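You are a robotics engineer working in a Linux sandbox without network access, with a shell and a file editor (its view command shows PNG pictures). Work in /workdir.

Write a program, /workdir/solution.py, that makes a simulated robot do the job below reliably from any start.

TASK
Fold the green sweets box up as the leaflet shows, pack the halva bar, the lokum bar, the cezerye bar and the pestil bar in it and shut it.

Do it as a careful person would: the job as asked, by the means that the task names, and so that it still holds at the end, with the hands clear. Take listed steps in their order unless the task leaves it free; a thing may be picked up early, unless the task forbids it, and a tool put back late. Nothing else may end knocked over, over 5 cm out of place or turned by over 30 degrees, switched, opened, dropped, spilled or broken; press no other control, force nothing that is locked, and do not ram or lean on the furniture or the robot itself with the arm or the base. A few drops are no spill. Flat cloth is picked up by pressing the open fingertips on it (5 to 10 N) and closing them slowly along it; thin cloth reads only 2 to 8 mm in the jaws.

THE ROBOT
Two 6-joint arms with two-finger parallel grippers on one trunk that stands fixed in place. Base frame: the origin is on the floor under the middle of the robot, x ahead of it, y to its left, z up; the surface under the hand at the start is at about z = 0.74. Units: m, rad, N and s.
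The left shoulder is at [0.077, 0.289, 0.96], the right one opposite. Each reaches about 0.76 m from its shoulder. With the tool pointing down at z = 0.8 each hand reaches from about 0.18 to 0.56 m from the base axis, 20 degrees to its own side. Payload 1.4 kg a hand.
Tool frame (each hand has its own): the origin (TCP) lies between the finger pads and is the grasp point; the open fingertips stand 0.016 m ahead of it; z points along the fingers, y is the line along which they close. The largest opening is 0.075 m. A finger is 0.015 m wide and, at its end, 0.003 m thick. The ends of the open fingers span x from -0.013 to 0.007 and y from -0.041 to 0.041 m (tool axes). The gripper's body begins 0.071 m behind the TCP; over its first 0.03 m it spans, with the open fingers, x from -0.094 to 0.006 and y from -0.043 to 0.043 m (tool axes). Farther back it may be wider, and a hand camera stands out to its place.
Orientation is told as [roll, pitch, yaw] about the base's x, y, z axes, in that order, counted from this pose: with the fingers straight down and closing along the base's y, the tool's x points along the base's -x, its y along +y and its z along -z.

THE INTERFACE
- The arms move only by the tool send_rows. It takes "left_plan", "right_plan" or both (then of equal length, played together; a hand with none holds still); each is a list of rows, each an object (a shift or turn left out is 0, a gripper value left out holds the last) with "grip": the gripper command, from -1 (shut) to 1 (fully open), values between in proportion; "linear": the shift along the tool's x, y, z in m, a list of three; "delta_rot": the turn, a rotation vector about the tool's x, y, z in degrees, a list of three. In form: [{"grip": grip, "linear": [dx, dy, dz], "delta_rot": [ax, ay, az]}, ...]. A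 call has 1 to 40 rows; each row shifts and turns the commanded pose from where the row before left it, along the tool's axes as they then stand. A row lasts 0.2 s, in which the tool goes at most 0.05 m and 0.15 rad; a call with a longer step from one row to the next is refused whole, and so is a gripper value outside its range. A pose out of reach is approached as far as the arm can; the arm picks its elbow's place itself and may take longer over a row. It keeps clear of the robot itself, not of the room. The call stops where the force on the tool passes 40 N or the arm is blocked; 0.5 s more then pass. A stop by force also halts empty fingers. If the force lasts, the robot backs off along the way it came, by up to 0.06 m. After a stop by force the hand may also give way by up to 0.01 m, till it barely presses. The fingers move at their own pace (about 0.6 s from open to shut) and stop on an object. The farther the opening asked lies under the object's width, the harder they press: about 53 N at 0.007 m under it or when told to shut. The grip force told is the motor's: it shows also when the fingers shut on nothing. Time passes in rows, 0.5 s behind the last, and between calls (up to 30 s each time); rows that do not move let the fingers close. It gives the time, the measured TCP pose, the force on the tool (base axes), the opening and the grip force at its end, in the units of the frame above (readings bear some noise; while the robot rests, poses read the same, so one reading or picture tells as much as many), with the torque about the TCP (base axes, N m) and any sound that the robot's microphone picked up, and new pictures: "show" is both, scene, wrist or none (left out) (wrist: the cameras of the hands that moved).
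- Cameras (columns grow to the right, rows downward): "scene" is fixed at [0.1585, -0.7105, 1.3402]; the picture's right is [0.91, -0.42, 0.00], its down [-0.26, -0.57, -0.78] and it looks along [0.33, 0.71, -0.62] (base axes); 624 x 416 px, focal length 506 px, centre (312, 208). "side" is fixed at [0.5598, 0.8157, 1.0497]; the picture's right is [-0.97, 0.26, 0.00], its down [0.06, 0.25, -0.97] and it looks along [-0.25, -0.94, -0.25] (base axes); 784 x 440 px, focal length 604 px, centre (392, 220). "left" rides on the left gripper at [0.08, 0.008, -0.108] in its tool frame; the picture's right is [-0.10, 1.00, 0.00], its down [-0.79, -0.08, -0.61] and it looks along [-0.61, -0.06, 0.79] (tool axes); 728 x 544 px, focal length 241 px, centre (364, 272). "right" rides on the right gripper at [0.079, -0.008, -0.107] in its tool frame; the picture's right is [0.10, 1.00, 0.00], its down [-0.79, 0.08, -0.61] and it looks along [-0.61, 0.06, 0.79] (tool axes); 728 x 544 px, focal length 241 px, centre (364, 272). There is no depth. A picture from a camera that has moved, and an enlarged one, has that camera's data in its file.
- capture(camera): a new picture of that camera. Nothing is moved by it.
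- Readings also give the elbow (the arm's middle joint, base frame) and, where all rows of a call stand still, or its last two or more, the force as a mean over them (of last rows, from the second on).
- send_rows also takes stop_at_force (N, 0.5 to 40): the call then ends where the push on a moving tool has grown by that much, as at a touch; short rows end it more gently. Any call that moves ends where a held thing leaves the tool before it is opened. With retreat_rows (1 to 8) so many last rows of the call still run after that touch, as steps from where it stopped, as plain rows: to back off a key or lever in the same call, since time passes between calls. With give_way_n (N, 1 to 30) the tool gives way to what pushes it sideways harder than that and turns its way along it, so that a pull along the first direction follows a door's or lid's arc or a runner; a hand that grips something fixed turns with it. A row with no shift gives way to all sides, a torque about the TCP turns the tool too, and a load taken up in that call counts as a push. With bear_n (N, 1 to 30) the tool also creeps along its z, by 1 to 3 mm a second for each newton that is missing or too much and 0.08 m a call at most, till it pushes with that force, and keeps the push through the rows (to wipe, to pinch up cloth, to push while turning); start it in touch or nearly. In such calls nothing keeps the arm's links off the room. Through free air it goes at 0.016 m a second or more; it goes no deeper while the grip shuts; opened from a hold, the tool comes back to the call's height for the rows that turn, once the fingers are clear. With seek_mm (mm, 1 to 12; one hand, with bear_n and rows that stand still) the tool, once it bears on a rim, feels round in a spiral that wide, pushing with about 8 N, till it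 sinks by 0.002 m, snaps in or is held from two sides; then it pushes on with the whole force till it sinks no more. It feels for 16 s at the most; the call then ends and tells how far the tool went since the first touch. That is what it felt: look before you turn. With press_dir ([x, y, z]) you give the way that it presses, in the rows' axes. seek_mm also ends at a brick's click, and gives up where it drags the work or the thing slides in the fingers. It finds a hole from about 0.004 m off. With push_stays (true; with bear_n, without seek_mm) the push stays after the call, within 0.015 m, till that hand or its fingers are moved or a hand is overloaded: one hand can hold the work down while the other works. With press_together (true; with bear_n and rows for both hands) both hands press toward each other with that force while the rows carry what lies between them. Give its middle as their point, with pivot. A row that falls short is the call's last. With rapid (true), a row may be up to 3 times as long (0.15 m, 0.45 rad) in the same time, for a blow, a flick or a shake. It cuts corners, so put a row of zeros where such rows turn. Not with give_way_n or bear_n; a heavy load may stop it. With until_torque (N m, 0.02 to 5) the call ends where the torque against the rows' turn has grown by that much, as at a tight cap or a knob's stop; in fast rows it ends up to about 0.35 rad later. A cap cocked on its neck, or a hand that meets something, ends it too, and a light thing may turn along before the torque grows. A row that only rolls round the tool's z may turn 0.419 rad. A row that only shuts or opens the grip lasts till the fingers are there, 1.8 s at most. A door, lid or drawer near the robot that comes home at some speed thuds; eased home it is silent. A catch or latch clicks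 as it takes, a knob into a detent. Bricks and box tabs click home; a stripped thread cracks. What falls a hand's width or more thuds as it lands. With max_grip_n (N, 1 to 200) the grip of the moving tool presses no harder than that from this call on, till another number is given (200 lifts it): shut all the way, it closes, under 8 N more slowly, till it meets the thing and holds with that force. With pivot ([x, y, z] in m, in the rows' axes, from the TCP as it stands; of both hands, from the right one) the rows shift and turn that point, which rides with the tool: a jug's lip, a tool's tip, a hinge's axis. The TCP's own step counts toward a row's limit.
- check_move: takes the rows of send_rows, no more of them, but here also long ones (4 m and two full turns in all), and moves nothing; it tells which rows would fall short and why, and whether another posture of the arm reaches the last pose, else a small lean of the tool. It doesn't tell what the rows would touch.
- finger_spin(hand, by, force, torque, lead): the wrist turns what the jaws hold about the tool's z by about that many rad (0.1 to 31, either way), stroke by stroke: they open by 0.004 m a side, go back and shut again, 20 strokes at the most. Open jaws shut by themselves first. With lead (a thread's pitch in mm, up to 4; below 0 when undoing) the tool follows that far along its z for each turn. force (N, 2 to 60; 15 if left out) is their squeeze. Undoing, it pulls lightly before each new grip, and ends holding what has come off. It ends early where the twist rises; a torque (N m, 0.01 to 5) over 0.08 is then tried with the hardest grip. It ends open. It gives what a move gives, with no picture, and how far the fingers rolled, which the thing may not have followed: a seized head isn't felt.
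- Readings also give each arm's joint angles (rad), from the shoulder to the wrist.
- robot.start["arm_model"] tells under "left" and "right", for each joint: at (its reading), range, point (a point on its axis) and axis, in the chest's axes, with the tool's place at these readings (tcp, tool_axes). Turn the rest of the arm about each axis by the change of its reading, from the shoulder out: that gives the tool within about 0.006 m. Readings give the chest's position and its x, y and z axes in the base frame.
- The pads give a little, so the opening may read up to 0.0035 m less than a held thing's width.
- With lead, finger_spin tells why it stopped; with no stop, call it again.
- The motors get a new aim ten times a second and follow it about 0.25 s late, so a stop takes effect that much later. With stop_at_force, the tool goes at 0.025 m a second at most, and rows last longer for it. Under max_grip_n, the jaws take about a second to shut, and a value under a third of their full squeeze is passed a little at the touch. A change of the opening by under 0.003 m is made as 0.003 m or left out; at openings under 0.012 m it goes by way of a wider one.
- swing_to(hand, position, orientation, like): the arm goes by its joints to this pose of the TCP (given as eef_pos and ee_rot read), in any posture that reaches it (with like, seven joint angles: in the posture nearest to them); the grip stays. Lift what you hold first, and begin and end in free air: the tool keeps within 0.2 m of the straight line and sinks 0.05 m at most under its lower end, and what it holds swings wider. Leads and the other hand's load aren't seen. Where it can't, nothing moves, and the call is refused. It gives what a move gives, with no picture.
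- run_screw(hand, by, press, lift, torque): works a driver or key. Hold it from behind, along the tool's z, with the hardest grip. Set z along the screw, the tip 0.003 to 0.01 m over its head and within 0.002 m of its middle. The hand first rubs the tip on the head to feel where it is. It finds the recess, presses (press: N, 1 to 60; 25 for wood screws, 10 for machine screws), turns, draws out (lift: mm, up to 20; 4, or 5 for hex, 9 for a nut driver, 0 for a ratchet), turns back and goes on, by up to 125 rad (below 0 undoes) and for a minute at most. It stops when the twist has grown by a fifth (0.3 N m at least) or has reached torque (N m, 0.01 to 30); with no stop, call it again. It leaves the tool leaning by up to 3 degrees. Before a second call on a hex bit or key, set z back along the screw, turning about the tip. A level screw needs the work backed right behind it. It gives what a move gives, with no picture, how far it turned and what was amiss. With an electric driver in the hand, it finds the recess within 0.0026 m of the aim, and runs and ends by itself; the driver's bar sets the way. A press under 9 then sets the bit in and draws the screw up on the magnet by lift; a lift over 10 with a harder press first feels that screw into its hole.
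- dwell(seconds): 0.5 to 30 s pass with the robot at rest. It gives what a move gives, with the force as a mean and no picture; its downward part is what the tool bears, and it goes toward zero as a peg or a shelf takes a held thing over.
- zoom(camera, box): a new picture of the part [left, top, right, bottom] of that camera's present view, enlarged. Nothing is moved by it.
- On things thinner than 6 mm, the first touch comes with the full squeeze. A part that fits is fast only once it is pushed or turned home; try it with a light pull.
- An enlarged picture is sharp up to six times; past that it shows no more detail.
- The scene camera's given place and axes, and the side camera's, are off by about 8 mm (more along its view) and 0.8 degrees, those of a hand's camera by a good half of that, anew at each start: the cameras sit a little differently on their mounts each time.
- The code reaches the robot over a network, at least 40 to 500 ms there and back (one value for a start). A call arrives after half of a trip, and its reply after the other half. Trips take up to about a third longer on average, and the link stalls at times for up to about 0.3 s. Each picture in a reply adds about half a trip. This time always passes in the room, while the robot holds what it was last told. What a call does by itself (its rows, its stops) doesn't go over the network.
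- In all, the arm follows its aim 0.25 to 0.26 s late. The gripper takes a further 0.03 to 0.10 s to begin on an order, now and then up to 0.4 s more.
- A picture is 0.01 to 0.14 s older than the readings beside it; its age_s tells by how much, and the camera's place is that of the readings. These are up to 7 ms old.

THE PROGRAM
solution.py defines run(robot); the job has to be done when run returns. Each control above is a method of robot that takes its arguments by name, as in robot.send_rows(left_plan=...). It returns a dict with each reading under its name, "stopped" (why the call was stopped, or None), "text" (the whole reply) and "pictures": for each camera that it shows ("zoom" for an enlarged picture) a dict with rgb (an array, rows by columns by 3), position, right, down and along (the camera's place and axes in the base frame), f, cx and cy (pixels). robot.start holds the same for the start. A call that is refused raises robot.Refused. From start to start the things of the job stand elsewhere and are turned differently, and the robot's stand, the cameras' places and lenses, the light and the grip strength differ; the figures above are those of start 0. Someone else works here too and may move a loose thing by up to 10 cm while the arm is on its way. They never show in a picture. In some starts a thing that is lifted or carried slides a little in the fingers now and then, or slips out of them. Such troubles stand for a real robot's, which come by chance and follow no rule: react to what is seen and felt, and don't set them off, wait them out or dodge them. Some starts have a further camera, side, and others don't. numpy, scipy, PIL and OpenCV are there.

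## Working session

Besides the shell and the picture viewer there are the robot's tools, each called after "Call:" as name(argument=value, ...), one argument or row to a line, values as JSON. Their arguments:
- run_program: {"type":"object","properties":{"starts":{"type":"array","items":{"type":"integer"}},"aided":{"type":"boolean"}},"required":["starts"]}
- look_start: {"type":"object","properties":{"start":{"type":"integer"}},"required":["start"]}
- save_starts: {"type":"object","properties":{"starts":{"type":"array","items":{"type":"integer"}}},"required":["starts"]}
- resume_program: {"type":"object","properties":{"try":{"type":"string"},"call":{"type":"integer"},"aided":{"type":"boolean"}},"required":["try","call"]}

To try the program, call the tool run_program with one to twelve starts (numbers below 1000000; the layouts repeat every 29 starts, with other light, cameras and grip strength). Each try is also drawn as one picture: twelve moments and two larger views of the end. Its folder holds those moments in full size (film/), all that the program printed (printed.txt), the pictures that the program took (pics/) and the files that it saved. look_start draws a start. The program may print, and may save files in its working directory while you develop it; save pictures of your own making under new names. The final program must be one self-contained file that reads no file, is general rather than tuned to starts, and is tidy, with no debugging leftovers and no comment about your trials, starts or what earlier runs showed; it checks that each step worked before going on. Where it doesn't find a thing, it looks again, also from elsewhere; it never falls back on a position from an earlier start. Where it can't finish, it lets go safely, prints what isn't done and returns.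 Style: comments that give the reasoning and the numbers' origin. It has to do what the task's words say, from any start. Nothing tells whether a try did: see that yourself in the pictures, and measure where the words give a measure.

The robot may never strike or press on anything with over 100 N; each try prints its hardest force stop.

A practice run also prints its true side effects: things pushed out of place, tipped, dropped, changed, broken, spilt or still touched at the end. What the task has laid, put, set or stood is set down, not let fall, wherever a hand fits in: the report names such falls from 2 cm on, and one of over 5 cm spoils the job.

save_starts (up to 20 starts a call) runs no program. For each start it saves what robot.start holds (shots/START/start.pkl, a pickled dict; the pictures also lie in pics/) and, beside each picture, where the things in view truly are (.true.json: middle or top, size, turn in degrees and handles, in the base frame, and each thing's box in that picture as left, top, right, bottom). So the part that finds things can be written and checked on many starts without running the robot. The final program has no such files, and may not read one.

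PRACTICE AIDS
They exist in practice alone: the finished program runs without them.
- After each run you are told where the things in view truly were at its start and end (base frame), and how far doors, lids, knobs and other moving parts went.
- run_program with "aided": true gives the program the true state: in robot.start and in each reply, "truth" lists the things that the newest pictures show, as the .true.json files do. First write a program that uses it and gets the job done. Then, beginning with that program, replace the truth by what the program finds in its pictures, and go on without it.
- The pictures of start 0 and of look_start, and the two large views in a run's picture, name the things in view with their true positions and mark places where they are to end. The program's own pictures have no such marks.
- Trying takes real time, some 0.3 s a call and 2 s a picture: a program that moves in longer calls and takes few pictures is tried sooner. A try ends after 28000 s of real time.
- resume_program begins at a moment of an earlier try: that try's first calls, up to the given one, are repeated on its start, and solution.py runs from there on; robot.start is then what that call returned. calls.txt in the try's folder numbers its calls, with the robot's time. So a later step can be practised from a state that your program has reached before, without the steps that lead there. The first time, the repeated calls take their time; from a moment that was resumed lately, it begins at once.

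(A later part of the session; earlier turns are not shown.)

```bash
cd /workdir; ls; ls dev; wc -l dev/*.py | tail -80; cat dev/mk.sh
```

```text
dev
dev_old1
dev_old_0130
dev_old_0240
dev_old_0410
dev_old_0525
dev_old_2235
dev_old_2237
geo.py
pics
runs
shots
solution.py
start0
base.py
cal20.pkl
core.py
dbg.py
e1.py
e10.py
e11.py
e12.py
e13.py
e14.py
e15.py
e16.py
e17.py
e18.py
e19.py
e2.py
e20.py
e21.py
e22.py
e23.py
e24.py
e25.py
e26.py
e27.py
e28.py
e29.py
e3.py
e30.py
e31.py
e32.py
e33.py
e34.py
e35.py
e36.py
e37.py
e38.py
e39.py
e4.py
e40.py
e41.py
e42.py
e43.py
e44.py
e45.py
e46.py
e47.py
e48.py
e49.py
e5.py
e50.py
e51.py
e52.py
e53.py
e54.py
e55.py
e56.py
e57.py
e58.py
e6.py
e7.py
e8.py
e9.py
eye.py
f1.py
f2.py
f3.py
f4.py
f5.py
feas.py
fold.py
full.py
job.py
kin.py
last.sh
lay.pkl
lay.py
lg.sh
lk.py
mk.sh
model.py
mont.py
off.py
oldfit.py
outl.py
plan.py
probe.pkl
probe2.pkl
rect.py
sc.py
see.py
sl.sh
st.py
t1.py
t10.py
t11.py
t12.py
t2.py
t3.py
t4.py
t5.py
t6.py
t7.py
t8.py
t9.py
tr.py
tr2.py
tv.py
x.py
     5 dev/e26.py
    23 dev/e27.py
     4 dev/e28.py
    19 dev/e29.py
    22 dev/e3.py
    13 dev/e30.py
    12 dev/e31.py
    33 dev/e32.py
    35 dev/e33.py
     7 dev/e34.py
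     6 dev/e35.py
     4 dev/e36.py
    12 dev/e37.py
    12 dev/e38.py
     9 dev/e39.py
    22 dev/e4.py
     3 dev/e40.py
     4 dev/e41.py
     3 dev/e42.py
    10 dev/e43.py
    24 dev/e44.py
    17 dev/e45.py
    24 dev/e46.py
     8 dev/e47.py
    14 dev/e48.py
    21 dev/e49.py
    14 dev/e5.py
    20 dev/e50.py
     6 dev/e51.py
     8 dev/e52.py
    17 dev/e53.py
     5 dev/e54.py
    10 dev/e55.py
    31 dev/e56.py
    22 dev/e57.py
     9 dev/e58.py
    18 dev/e6.py
    26 dev/e7.py
    38 dev/e8.py
    35 dev/e9.py
    41 dev/eye.py
    10 dev/f1.py
    18 dev/f2.py
    13 dev/f3.py
     9 dev/f4.py
     9 dev/f5.py
    39 dev/feas.py
   533 dev/fold.py
     7 dev/full.py
   448 dev/job.py
   115 dev/kin.py
    14 dev/lay.py
    33 dev/lk.py
   203 dev/model.py
    14 dev/mont.py
    53 dev/off.py
    52 dev/oldfit.py
    22 dev/outl.py
   246 dev/plan.py
    24 dev/rect.py
    25 dev/sc.py
   242 dev/see.py
    23 dev/st.py
    14 dev/t1.py
    18 dev/t10.py
    15 dev/t11.py
    19 dev/t12.py
    16 dev/t2.py
    12 dev/t3.py
    44 dev/t4.py
    11 dev/t5.py
    28 dev/t6.py
    20 dev/t7.py
    19 dev/t8.py
    24 dev/t9.py
    13 dev/tr.py
    12 dev/tr2.py
    15 dev/tv.py
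    83 dev/x.py
  3930 total
#!/bin/bash
cd /workdir; cat dev/base.py dev/model.py dev/kin.py dev/core.py dev/plan.py dev/eye.py dev/see.py dev/fold.py dev/job.py dev/dbg.py dev/x.py "$@" > /workdir/solution.py
```

```bash
cd /workdir; cat dev/job.py
```

```text
# ---------------------------------------------------------------- doing a stroke
def observe(W, *tries):
    """Look with all cameras after a stroke. `tries` are the crease angles that it may have left, the likeliest first."""
    W.free.update(*tries)
    W.loosen(0.004, 1.5, [7 if any(n in t for t in tries) else 2 for n in HINGES])
    views = look(W, W.cameras, tries or ({},))
    note('  now', mm(W.box.pos[:2], 0), round(W.box.yaw), ' '.join(f'{k} {v:.0f}' for k, v in W.box.ang.items() if abs(v) > 2))
    return views

def approach(W, stroke, spots=(), may_slide=True, **options):
    """Bring the hands to a stroke, look once more and go up to the card. Gives the hand, the variant and its steps."""
    h, i = get_ready(W, stroke, spots, may_slide)
    look_again(W, h)
    steps = stroke.steps(W.box, i)
    move(W, h, steps[:2], **options)
    settle(W, h, steps[1])
    return h, i, steps

def back_off(W, h):
    """Leave whatever the fingers touch: let it go, then up and back along them."""
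    hand = W.hands[h]
    here = hand.key()
    if hand.load is NO_LOAD and hand.width > 0.002:
        here.opening = min(hand.width + 0.012, OPEN)
    else:
        here.opening = hand.opening
    for key in here.off(0), here.off(0.012 * UP), here.off(0.03 * UP - 0.02 * here.R[:, 2]):
        move(W, h, [key])

def perform(W, stroke, spots=(), may_slide=True, **options):
    """Do a stroke, or as much of it as will go. Gives the last step that was reached."""
    h, _, steps = approach(W, stroke, spots, may_slide, **options)
    hand, part = W.hands[h], []
    for key, after in zip(steps[2:-2], steps[3:]):
        part.append(key)
        if key.least or after is steps[-2] or (key.into is None) != (after.into is None):
            if not (move if key.into is None else partial(drive, snaps=True))(W, h, part, **options) or hand.width < key.least:
                note('BAIL', mm(hand.width))
                p, R = hand.true()
                back_off(W, h)
                return min(part, key=lambda k: np.linalg.norm(k.p - p) + 0.1 * np.linalg.norm(k.R - R))
            part = []
    if not move(W, h, steps[-2:], **options):
        back_off(W, h)
    return steps[-1]

# ---------------------------------------------------------------- folding
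def floor_spots(xs, ys):
    return [(x, y, 1.5) for y in ys for x in xs]
# Where the other hand may hold the box down.
MIDDLE = floor_spots((0, 35, -35), (0,)) + floor_spots((0,), (30, -30)) + floor_spots((60, -60), (20, -20))
REAR = floor_spots((0, 35, -35), (40, 55, 20))
LID = floor_spots((0, 30, -30), (150, 170, 130))
WINGS = floor_spots((0, 30, -30), (185, 165))
RIM = [(x, -65, 46.4) for x in (0, 30, -30, 60, -60)]

# For each panel that starts flat on the table: points of its cut edge to lift it by, and the bearing of that edge.
EDGES = {'inner': ([(x, -159.9) for x in (0, 15, -15)], -90), 'flap': ([(x, 271) for x in (0, 30, -30, 55, -55)], 90)}
# For each panel that is folded by pushing: where to push, how far, where to hold, and the forces that carry and crush it.
BENDS = {'flap': ([(x, 262) for x in (0, 30, -30, 55, -55)], 130, LID, 4, 0)}
for t, s in SIDES:
    EDGES['side' + t] = [(s * 141.5, y) for y in (0, 25, -25, 45, -45)], 90 - 90 * s
    EDGES['wing' + t] = [(s * 129.1, y) for y in (185, 170, 200)], 90 - 90 * s
    BENDS['side' + t] = [(s * 131, 0)], 143, floor_spots((0, -s * 30, s * 25, -s * 60), (0, 12, -12)), 4, 24
    BENDS['wing' + t] = [(s * 120, y) for y in (185, 170, 200)], 160, WINGS, 4, 0
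    BENDS['fear' + t] = [(s * 113, -110)], 158, MIDDLE, 0, 0
    BENDS['bear' + t] = [(s * 113, 105)], 158, MIDDLE, 0, 0

def lies_flat(box, name):
    """Whether a panel's edge is too low for a fingertip to get under it."""
    return name in EDGES and box.local(box.at(*EDGES[name][0][0], 0, name))[2] < 7.5

def scoop(W, name):
    # The front's cut edge is two creases away from the finger that presses, and these share the bend.
    shares, rise = ({'top': 0.55, 'inner': 0.45}, 62) if name == 'inner' else ({name: 1}, 52)
    press, grip = ((27, 21), (30, 26))[RNG.integers(2)]; note('PARAM', press, grip)
    perform(W, scoop_stroke(W.box, shares, name, *EDGES[name], rise, press, grip), max_grip_n=13)
    observe(W, *[{n: W.box.ang[n] + share * kept for n, share in shares.items()} for kept in (17, 0, 8, 28)])

def bend_stroke(box, name):
    spots, peak, _, carry, crush = BENDS[name]
    there = [*np.linspace(box.ang[name], peak, int((peak - box.ang[name]) / 8) + 2), peak, peak]
    back = np.linspace(peak, keeps(peak) - 3, 4)[1:]
    return push_stroke(box, name, spots, *([{name: a} for a in part] for part in (there, back)), carry, crush)

def bend(W, name):
    """Fold a panel far past the right angle, so that it is near that when it has sprung back."""
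    before, kept = W.box.ang[name], keeps(BENDS[name][1]) + 3 * (BENDS[name][4] > 0)
    perform(W, bend_stroke(W.box, name), BENDS[name][2])
    def state(a):
        # A side that is crushed flat has its ears bent back by the panels that lie beside it.
        ears = [n for n in EARS if PANELS[n]['parent'] == name and W.box.ang[n] < 20]
        return {name: a, **{n: min(W.box.ang[n], np.interp(a, (79, 87), (0, -33))) for n in ears}}
    observe(W, *map(state, [kept, *np.arange(kept - 6, min(before, kept - 6) - 12, -13)]))

def straighten(W, name):
    """A crease keeps some degrees of the way it was last moved, so a side that was pushed outward is pinched upright once more."""
    perform(W, slide_stroke(W.box, np.zeros((1, 3)), name), max_grip_n=10)
    observe(W, {name: W.box.ang[name] + 4})

def raise_front(W):
    start = np.array([W.box.ang[n] for n in ROLL])
    def state(a):
        give = np.interp(a - start[0], (0, 12, 40, 92), (0, 11, 25, 36))
        return dict(zip(ROLL, (a, start[1] + 0.55 * give, start[2] + 0.45 * give)))
    there = [state(a) for a in (*np.linspace(start[0], max(24, start[0]), 7), *np.linspace(max(24, start[0]), 94, 11)[1:], 94)]
    back = [state(80), state(65), state(50), dict(zip(ROLL, (45, start[1] + 5, start[2])))]
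    perform(W, push_stroke(W.box, 'inner', [(x, -134) for x in (0, 20, -20)], there, back, 4.0, touching=ROLL), MIDDLE)
    observe(W, *[dict(zip(ROLL, (front, max(start[1], top), max(start[2], inner)))) for front in (38, 24, 10) for top, inner in ((38, 0), (14, 30))])

LOCKED = {'front': 89.3, 'top': 90.5, 'inner': 89, 'side+': 89.5, 'side-': 89.5, 'fear+': 90, 'fear-': 90}
SPRUNG = [dict(zip(ROLL, a)) for a in ((52, 25, 62), (52, 56, 50), (52, 55, 30), (46, 38, 15), (42, 33, 4))]
def roll(W):
    stroke, before = roll_stroke(W.box), W.clicks
    h, i, _ = approach(W, stroke, REAR, max_grip_n=25)
    parts, part = stroke.parts(W.box, i), None
    W.pin({'fear+': 89, 'fear-': 89})
    def do(part):
        for key in parts[part]:
            move(W, h, [key])
        note('  ', part, mm(W.hands[h].width))
    if drive(W, h, parts['push']):
        do('pinch')
        # The double wall is 10 mm thick.
        part = 'press' if W.hands[h].width < 0.0135 else 'unbend'
        do(part)
        do('leave')
    else:
        back_off(W, h)
    note('CLICKS', W.clicks - before)
    observe(W, *([LOCKED] + SPRUNG if W.clicks > before else SPRUNG + [LOCKED]))

def seat(W):
    perform(W, seat_stroke(W.box))
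    observe(W, LOCKED, *SPRUNG)

# ---------------------------------------------------------------- packing
PLACES = (-60, -20, 20, 60)      # across the box: four bars of 32 mm leave 8 mm for each finger

def seek(W, name):
    """Find a bar anew, from where the hands are or from above."""
    for place in None, (28, 0.3, 0.3), (0, 0.3, 0.3), (0, 0.27, 0.15):
        if place:
            overview(W, *place)
        find_bars(W, observe(W), [name])
        if name in W.things:
            return
    raise Trouble(f'the {name} bar was not found')

def picks(W, name, bar):
    """For each hand the ease of all variants of taking a bar, and the jaws' opening for it."""
    # Wide jaws forgive more; narrow ones fit in where the bar lies close to something.
    for opening in 0.068, 0.044:
        pick = pick_stroke(W.box, name, bar, opening)
        limit = {h: np.zeros(len(pick.cost)) for h in HANDS}
        for worth, h, i in sum((pick.rate(W, h, W.box, most=400) for h in HANDS), []):
            limit[h][i] = worth + pick.cost[i]
        if max(map(max, limit.values())) > 0.3:
            break
    return limit, opening

def rated(W, put, limit):
    """The worth of the best variant that suits both a pick and a put, with its hand and number."""
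    put.limit = limit
    return pair(W, put, W.box, ())[:3]

def halfway(W, name, limit, put):
    """A put on a free part of the table from which a bar can be taken on to the box, and the worth of the harder move."""
    bar, best = W.things[name][0], (-9, None)
    others = [b for n, b in W.things.items() if n != name] + [block(W.box.at(0, 100), (0.13, 0.172, 0.05), W.box.R)]
    spots = bar + RNG.normal(0, 0.09, (400, 3)) * [1, 1, 0] + [0.7 * (0.38 - bar[0]), 0, 0]
    free = np.min([block_gap(spots, 0, b) for b in others], 0) > 0.07
    for spot in [p for p in spots[free] if cv2.pointPolygonTest(W.table, p[:2].tolist(), False) > 0][:25]:
        yaw = RNG.uniform(-90, 90)
        first = put_stroke(W.box, W.box.local(spot), yaw - W.box.yaw - 90)
        worth = rated(W, first, limit)[0]
        if worth > best[0]:
            worth = min(worth, rated(W, put, picks(W, name, block(spot, BAR, Rz(yaw)))[0])[0])
            best = max(best, (worth, first), key=lambda o: o[0])
        if best[0] > 0.5:
            break
    return best

def pack(W, name):
    if name not in W.things:
        seek(W, name)
    limit, opening = picks(W, name, W.things[name])
    puts = {x: put_stroke(W.box, (x, 3, 11)) for x in PLACES if x not in W.packed.values()}
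    # Far places are filled first, while there is still a choice.
    x = max(puts, key=lambda x: min(rated(W, puts[x], limit)[0], 0.6) + W.box.at(x, 0)[0])
    put = puts[x]
    worth, h, i, _ = choose(W, put)
    if worth < 0.25:
        better, first = halfway(W, name, limit, put)
        if better > worth + 0.15:
            x, put, (worth, h, i) = None, first, rated(W, first, limit)
    if h is None:
        make_room(W, name)
        raise Trouble(f'the {name} bar is out of reach')
    note('PACK', name, x, h, BAR_SIDE[i], BAR_ASKEW[i], BAR_TILT[i], opening)
    let_go(W, other(h))
    park(W, other(h), sweep(W, h, put.steps(W.box, i)))
    carry(W, h, i, name, opening, put)
    check_bar(W, h, name, x)

def make_room(W, name):
    """Slide the box away from a bar."""
    outline = W.box.frames()
    outline = outline[1][E_PANEL] + apply(outline[0][E_PANEL], E_POINT) - W.box.pos
    def gap(d):
        return min(block_gap(W.box.pos + [*d[:2], 0] + outline @ Rz(d[2]).T, 0, W.things[name]).min(), 0.1) - 0.2 * np.hypot(*d[:2])
    for d in sorted(RNG.normal(0, 1, (60, 3)) * [0.04, 0.06, 20], key=gap, reverse=True):
        if slide_path(W, d) is not None and pair(W, slide_stroke(W.box, slide_path(W, d)), W.box, ())[0] > 0.4:
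            return slide(W, d)

def carry(W, h, i, name, opening, put):
    hand, bar = W.hands[h], W.things[name]
    top = pick_stroke(W.box, name, bar, opening).steps(W.box, i)[0]
    travel(W, h, (top.p, top.R), opening)
    # The bar is taken as the hand's own camera sees it, and only if it is still there.
    seen, match = find_bar(name, snap(W, [h]), bar[0][:2], (0.05, 0.05), taken_by(W, name))
    turn = (np.degrees(lg(seen[1] @ bar[1].T)[2]) + 90) % 180 - 90
    note('  near', mm(seen[0] - bar[0], 0), round(turn), round(float(match), 2))
    if match < 0.42 or np.linalg.norm(seen[0] - bar[0]) > 0.025 or abs(turn) > 20:
        del W.things[name]
        raise Trouble(f'the {name} bar has moved')
    pick = pick_stroke(W.box, name, block(seen[0], BAR, Rz(turn) @ bar[1]), opening).steps(W.box, i)
    for key in pick[1:3]:
        move(W, h, [key])
        settle(W, h, key)
    # Sweets keep a dent from about 7 N on.
    W.play({}, {h: 0.0}, rest=8, max_grip_n=6)
    note('  grip', mm(hand.width), W.last[h + '_grip_force'])
    del W.things[name]
    def keep_hold(went=True):
        # A bar reads 32 mm across, or 19 mm if it has come to stand on its edge.
        if not (went and 0.014 < hand.width < 0.037):
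            hand.load = NO_LOAD
            back_off(W, h)
            raise Trouble(f'the {name} bar is not in the jaws')
    keep_hold()
    keep_hold(move(W, h, pick[4:]))
    hand.load = np.c_[GRASP + np.outer(np.array([-0.03, 0, 0.03]) - BAR_ALONG[i], BAR_AXES[i][0]), [0.021] * 3]
    try:
        top = put.steps(W.box, i)[0]
        travel(W, h, (top.p, top.R), hand.width)
        look_again(W, h)
    except Trouble:
        keep_hold(not W.slipped)
        travel(W, h, (pick[-1].p, pick[-1].R), hand.width)
        set_down(W, h, pick[4], pick[3], pick[2:0:-1])
        raise
    note('  grip', mm(hand.width), W.last[h + '_grip_force'])
    steps = put.steps(W.box, i)
    keep_hold(move(W, h, steps[1:3]))
    settle(W, h, steps[2])
    keep_hold()
    set_down(W, h, steps[3], steps[4], steps[5:])

def set_down(W, h, above, down, away):
    move(W, h, [above])
    settle(W, h, above)
    move(W, h, [down.plus(-2 * UP)])
    W.hands[h].load = NO_LOAD
    W.play({}, {h: away[0].opening})
    move(W, h, away[1:])

def check_bar(W, h, name, x):
    """See where a bar has come to lie; it is packed if it is at its place `x` in the box."""
    views = observe(W)
    bar, match = find_bar(name, views, W.hands[h].tip()[:2], (0.06, 0.06), taken_by(W, name))
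    W.things.pop(name, None)
    ends = W.box.local(bar[0] + np.outer((-1, 1), BAR[0] * bar[1][:, 0]))
    note('  laid', np.round(ends[:, :2]).tolist(), round(float(match), 2))
    if x is not None and match > 0.3 and np.all(np.abs(ends[:, :2] - (x, 3)) < (14, 58)):
        W.packed[name] = x
    elif match > 0.42:
        W.things[name] = bar

# ---------------------------------------------------------------- shutting
def lift_lid(W):
    perform(W, lift_stroke(W.box, 78), RIM, max_grip_n=8)
    observe(W, *[{'back': back, 'lid': lid} for back, lid in ((19, 8), (29, 5), (10, 7), (0, 0))])

def raise_stroke(box):
    total = box.ang['back'] + box.ang['lid']
    there = [lid_over(box, t) for t in np.linspace(total, 135, int((135 - total) / 8) + 2)]
    back = [{'back': b, 'lid': l} for b, l in ((80, 38), (66, 30), (54, 22), (45, 16))]
    return push_stroke(box, 'lid', [(x, 220) for x in (0, 25, -25)], there, back, touching=('flap',))

def raise_lid(W):
    """Pushed over from behind, the lid stays steep enough for a finger to reach its middle."""
    perform(W, raise_stroke(W.box), RIM)
    observe(W, *[{'back': back, 'lid': lid} for back, lid in ((47, 20), (47, 8), (35, 12), (24, 8), (14, 7))])

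LAST_DEGREES = (146, 151, *TUCKING[3:], 170, 173, 176, 180)
def shut_stroke(box):
    total = box.ang['back'] + box.ang['lid']
    totals = [*np.linspace(total, 140, int(abs(140 - total) / 8) + 2), *LAST_DEGREES]
    stroke = push_stroke(box, 'lid', [(x, 168) for x in (0, 25, -25)], [lid_over(box, t) for t in totals], [])
    stroke.held, stroke.helper = stroke.held - len(LAST_DEGREES), tuck_stroke(box)
    return stroke

def tuck(W, h, lid, flap):
    """Hand h brings the lid down through the steps `lid` while the other one goes through `flap`."""
    hand, g = W.hands[h], other(h)
    def lid_against(total, force, most=7):
        # The finger on the lid takes the other's push, and presses enough for friction to carry that.
        key = lid[total].plus(-force * (W.box.R[:, 1] + 0.7 * UP))
        key.into = lid[total].into
        drive(W, h, [key], most, keep=True)
    drive(W, h, [lid[151], lid[155]])
    for key in flap[:2]:
        move(W, g, [key])
        settle(W, g, key)
    for total, key in zip(TUCKING, flap[2:]):
        move(W, g, [key])
        # A flap that has landed on the wall buckles from about 9 N.
        lid_against(total, key.push[:3] @ W.box.R[:, 1], 5)
    note('  tucked lag', mm(W.box.R.T @ (lid[167].p + lid[167].R @ TIP - hand.tip()), 0), np.round(hand.push[:3], 1)); peek(W)
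    for total, key in zip((170, 173, 176, 180), flap[-4:]):
        lid_against(total, 0)
        move(W, g, [key])

SHUT = {'back': 88, 'lid': 91, 'flap': 88}
def shut(W):
    """One hand pushes the lid over and down. The other holds the box at first, and then tucks the flap in."""
    stroke, was = shut_stroke(W.box), dict(W.box.ang)
    h, i, steps = approach(W, stroke, RIM)
    hand, g, n = W.hands[h], other(h), len(steps) - 2 - len(LAST_DEGREES)
    try:
        if not drive(W, h, steps[2:n + 1]):
            raise Trouble('the lid got away')
        W.box = W.box.with_(steps[n].box.ang)
        let_go(W, g)
        for worth, _, k in stroke.helper.rate(W, g, W.box, mate=sweep(W, h, steps[n:-5]))[:40:8]:
            first = stroke.helper.steps(W.box, k)[0]
            way = find_way(W, g, (first.p, first.R), 0.0)
            if way is not None:
                break
        else:
            raise Trouble('no way to the flap')
        note('TUCK', round(worth, 2), k)
        follow_way(W, g, way, 0.0)
        W.loosen(0.008, 3)
        observe(W, {'back': 90, 'lid': 54, 'flap': was['flap']}, {'back': 84, 'lid': 54})
        # The finger lies on the lid, so whatever gap the two seem to have is an error that stays.
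        p, R = hand.true()
        gap = ((p + SHUT_EDGES @ R.T - W.box.at(0, 170, -1.5, 'lid')) @ normal(W.box, 'lid')).min()
        note('MISS', mm(gap))
        lid = dict(zip(LAST_DEGREES, stroke.steps(W.box, i)[n:]))
        for key in lid.values():
            key.p = key.p - np.clip(gap, -0.006, 0.006) * key.into
        tuck(W, h, lid, tuck_stroke(W.box).steps(W.box, k))
        W.loosen(0.008, 3)
        observe(W, SHUT, {'back': 90, 'lid': 85, 'flap': 45}); peek(W)
        if W.box.ang['flap'] < 65:
            raise Trouble('the flap is outside')
        down = hand.key()
        down.opening = 0.0
        move(W, h, [down.off(0).plus(-f * UP) for f in (3, 1)])
        move(W, h, [down.off(z * UP) for z in (0.004, 0.008, 0.015, 0.03, 0.07)])
    except Trouble as trouble:
        note('TROUBLE', trouble)
        # The finger gives way to the lid as it springs back.
        let_go(W, g)
        move(W, h, [key.off(0) for key in steps[n:n - 7:-1]])
        back_off(W, h)
    W.loosen(0.01, 4)
    observe(W, SHUT, *[{'back': b, 'lid': l, 'flap': f} for b, l, f in ((55, 54, was['flap']), (75, 58, 50), (52, 36, was['flap']), (88, 70, was['flap']), (47, 20, was['flap']))])

# ---------------------------------------------------------------- the job
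def next_step(W):
    """The first thing that is still to be done, in the leaflet's order: its name and how to do it. None at the end."""
    box, angle = W.box, W.box.ang
    def short(name, wanted):
        """A crease that won't keep its angle after two tries is left at a little less."""
        return angle[name] < wanted - 2 * max(W.tries[name] - 1, 0)
    def fold(name):
        return (name + ' edge', partial(scoop, W, name)) if lies_flat(box, name) else (name, partial(bend, W, name))
    def ease_of(name):
        lifted = box.with_({name: max(angle[name], 14)})
        return pair(W, bend_stroke(lifted, name), lifted, MIDDLE)[0] + 0.3 * (not lies_flat(box, name))
    if min(angle['front'], (angle['top'] + angle['inner']) / 2) < 80:
        # Once its ears are in, a side can't be pushed past upright any more.
        sides = ['side' + t for t, _ in SIDES if short('side' + t, 81 if max(angle['fear' + t], angle['bear' + t]) < 40 else 60)]
        if sides:
            return fold(max(sides, key=ease_of) if len(sides) > 1 else sides[0])
        # An ear that stands out by more than 6 degrees jams the wall that has to rise past it.
        for name in EARS:
            if name in W.free and short(name, 84) or W.tries[name] == 0:
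                return fold(name)
        for name in 'side+', 'side-':
            if angle[name] < 80 and W.tries[name + ' upright'] <= W.tries['roll'] // 2:
                return name + ' upright', partial(straighten, W, name)
        if lies_flat(box, 'inner'):
            return fold('inner')
        return ('front', partial(raise_front, W)) if short('front', 28) else ('roll', partial(roll, W))
    if (W.clicks < 2 or angle['top'] < 81) and W.tries['seat'] < 2:
        return 'seat', partial(seat, W)
    W.pin(LOCKED)
    over = angle['back'] + angle['lid']
    if over < 12:
        for name, wanted in ('bear+', 85), ('bear-', 85), ('flap', 55), ('wing+', 85), ('wing-', 85):
            if short(name, wanted):
                return fold(name)
        for name in BARS:
            if name not in W.packed:
                return name, partial(pack, W, name)
        return 'lift', partial(lift_lid, W)
    if over < 50:
        return 'raise', partial(raise_lid, W)
    return ('shut', partial(shut, W)) if over < 172 else None

def clear_hands(W):
    """Take both hands off the box and back; one that is hemmed in waits for the other."""
    waiting = list(HANDS)
    for h in HANDS:
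        let_go(W, h)
    for turn in range(4):
        for h in waiting[:]:
            try:
                if turn > 1:
                    back_off(W, h)
                park(W, h)
                waiting.remove(h)
            except Trouble:
                pass

MOST_TRIES = 9
def work(W):
    step = next_step(W)
    while step:
        name, action = step
        if W.tries[name] == MOST_TRIES:
            raise Trouble(f'the step "{name}" has failed again and again')
        W.whim = 0.05 * W.tries[name]
        W.tries[name] += 1
        begun(W, name)
        try:
            action()
        except Trouble as trouble:
            note('TROUBLE', trouble)
            clear_hands(W)
            W.loosen(0.006, 2, 5)
            observe(W)
        step = next_step(W)
```

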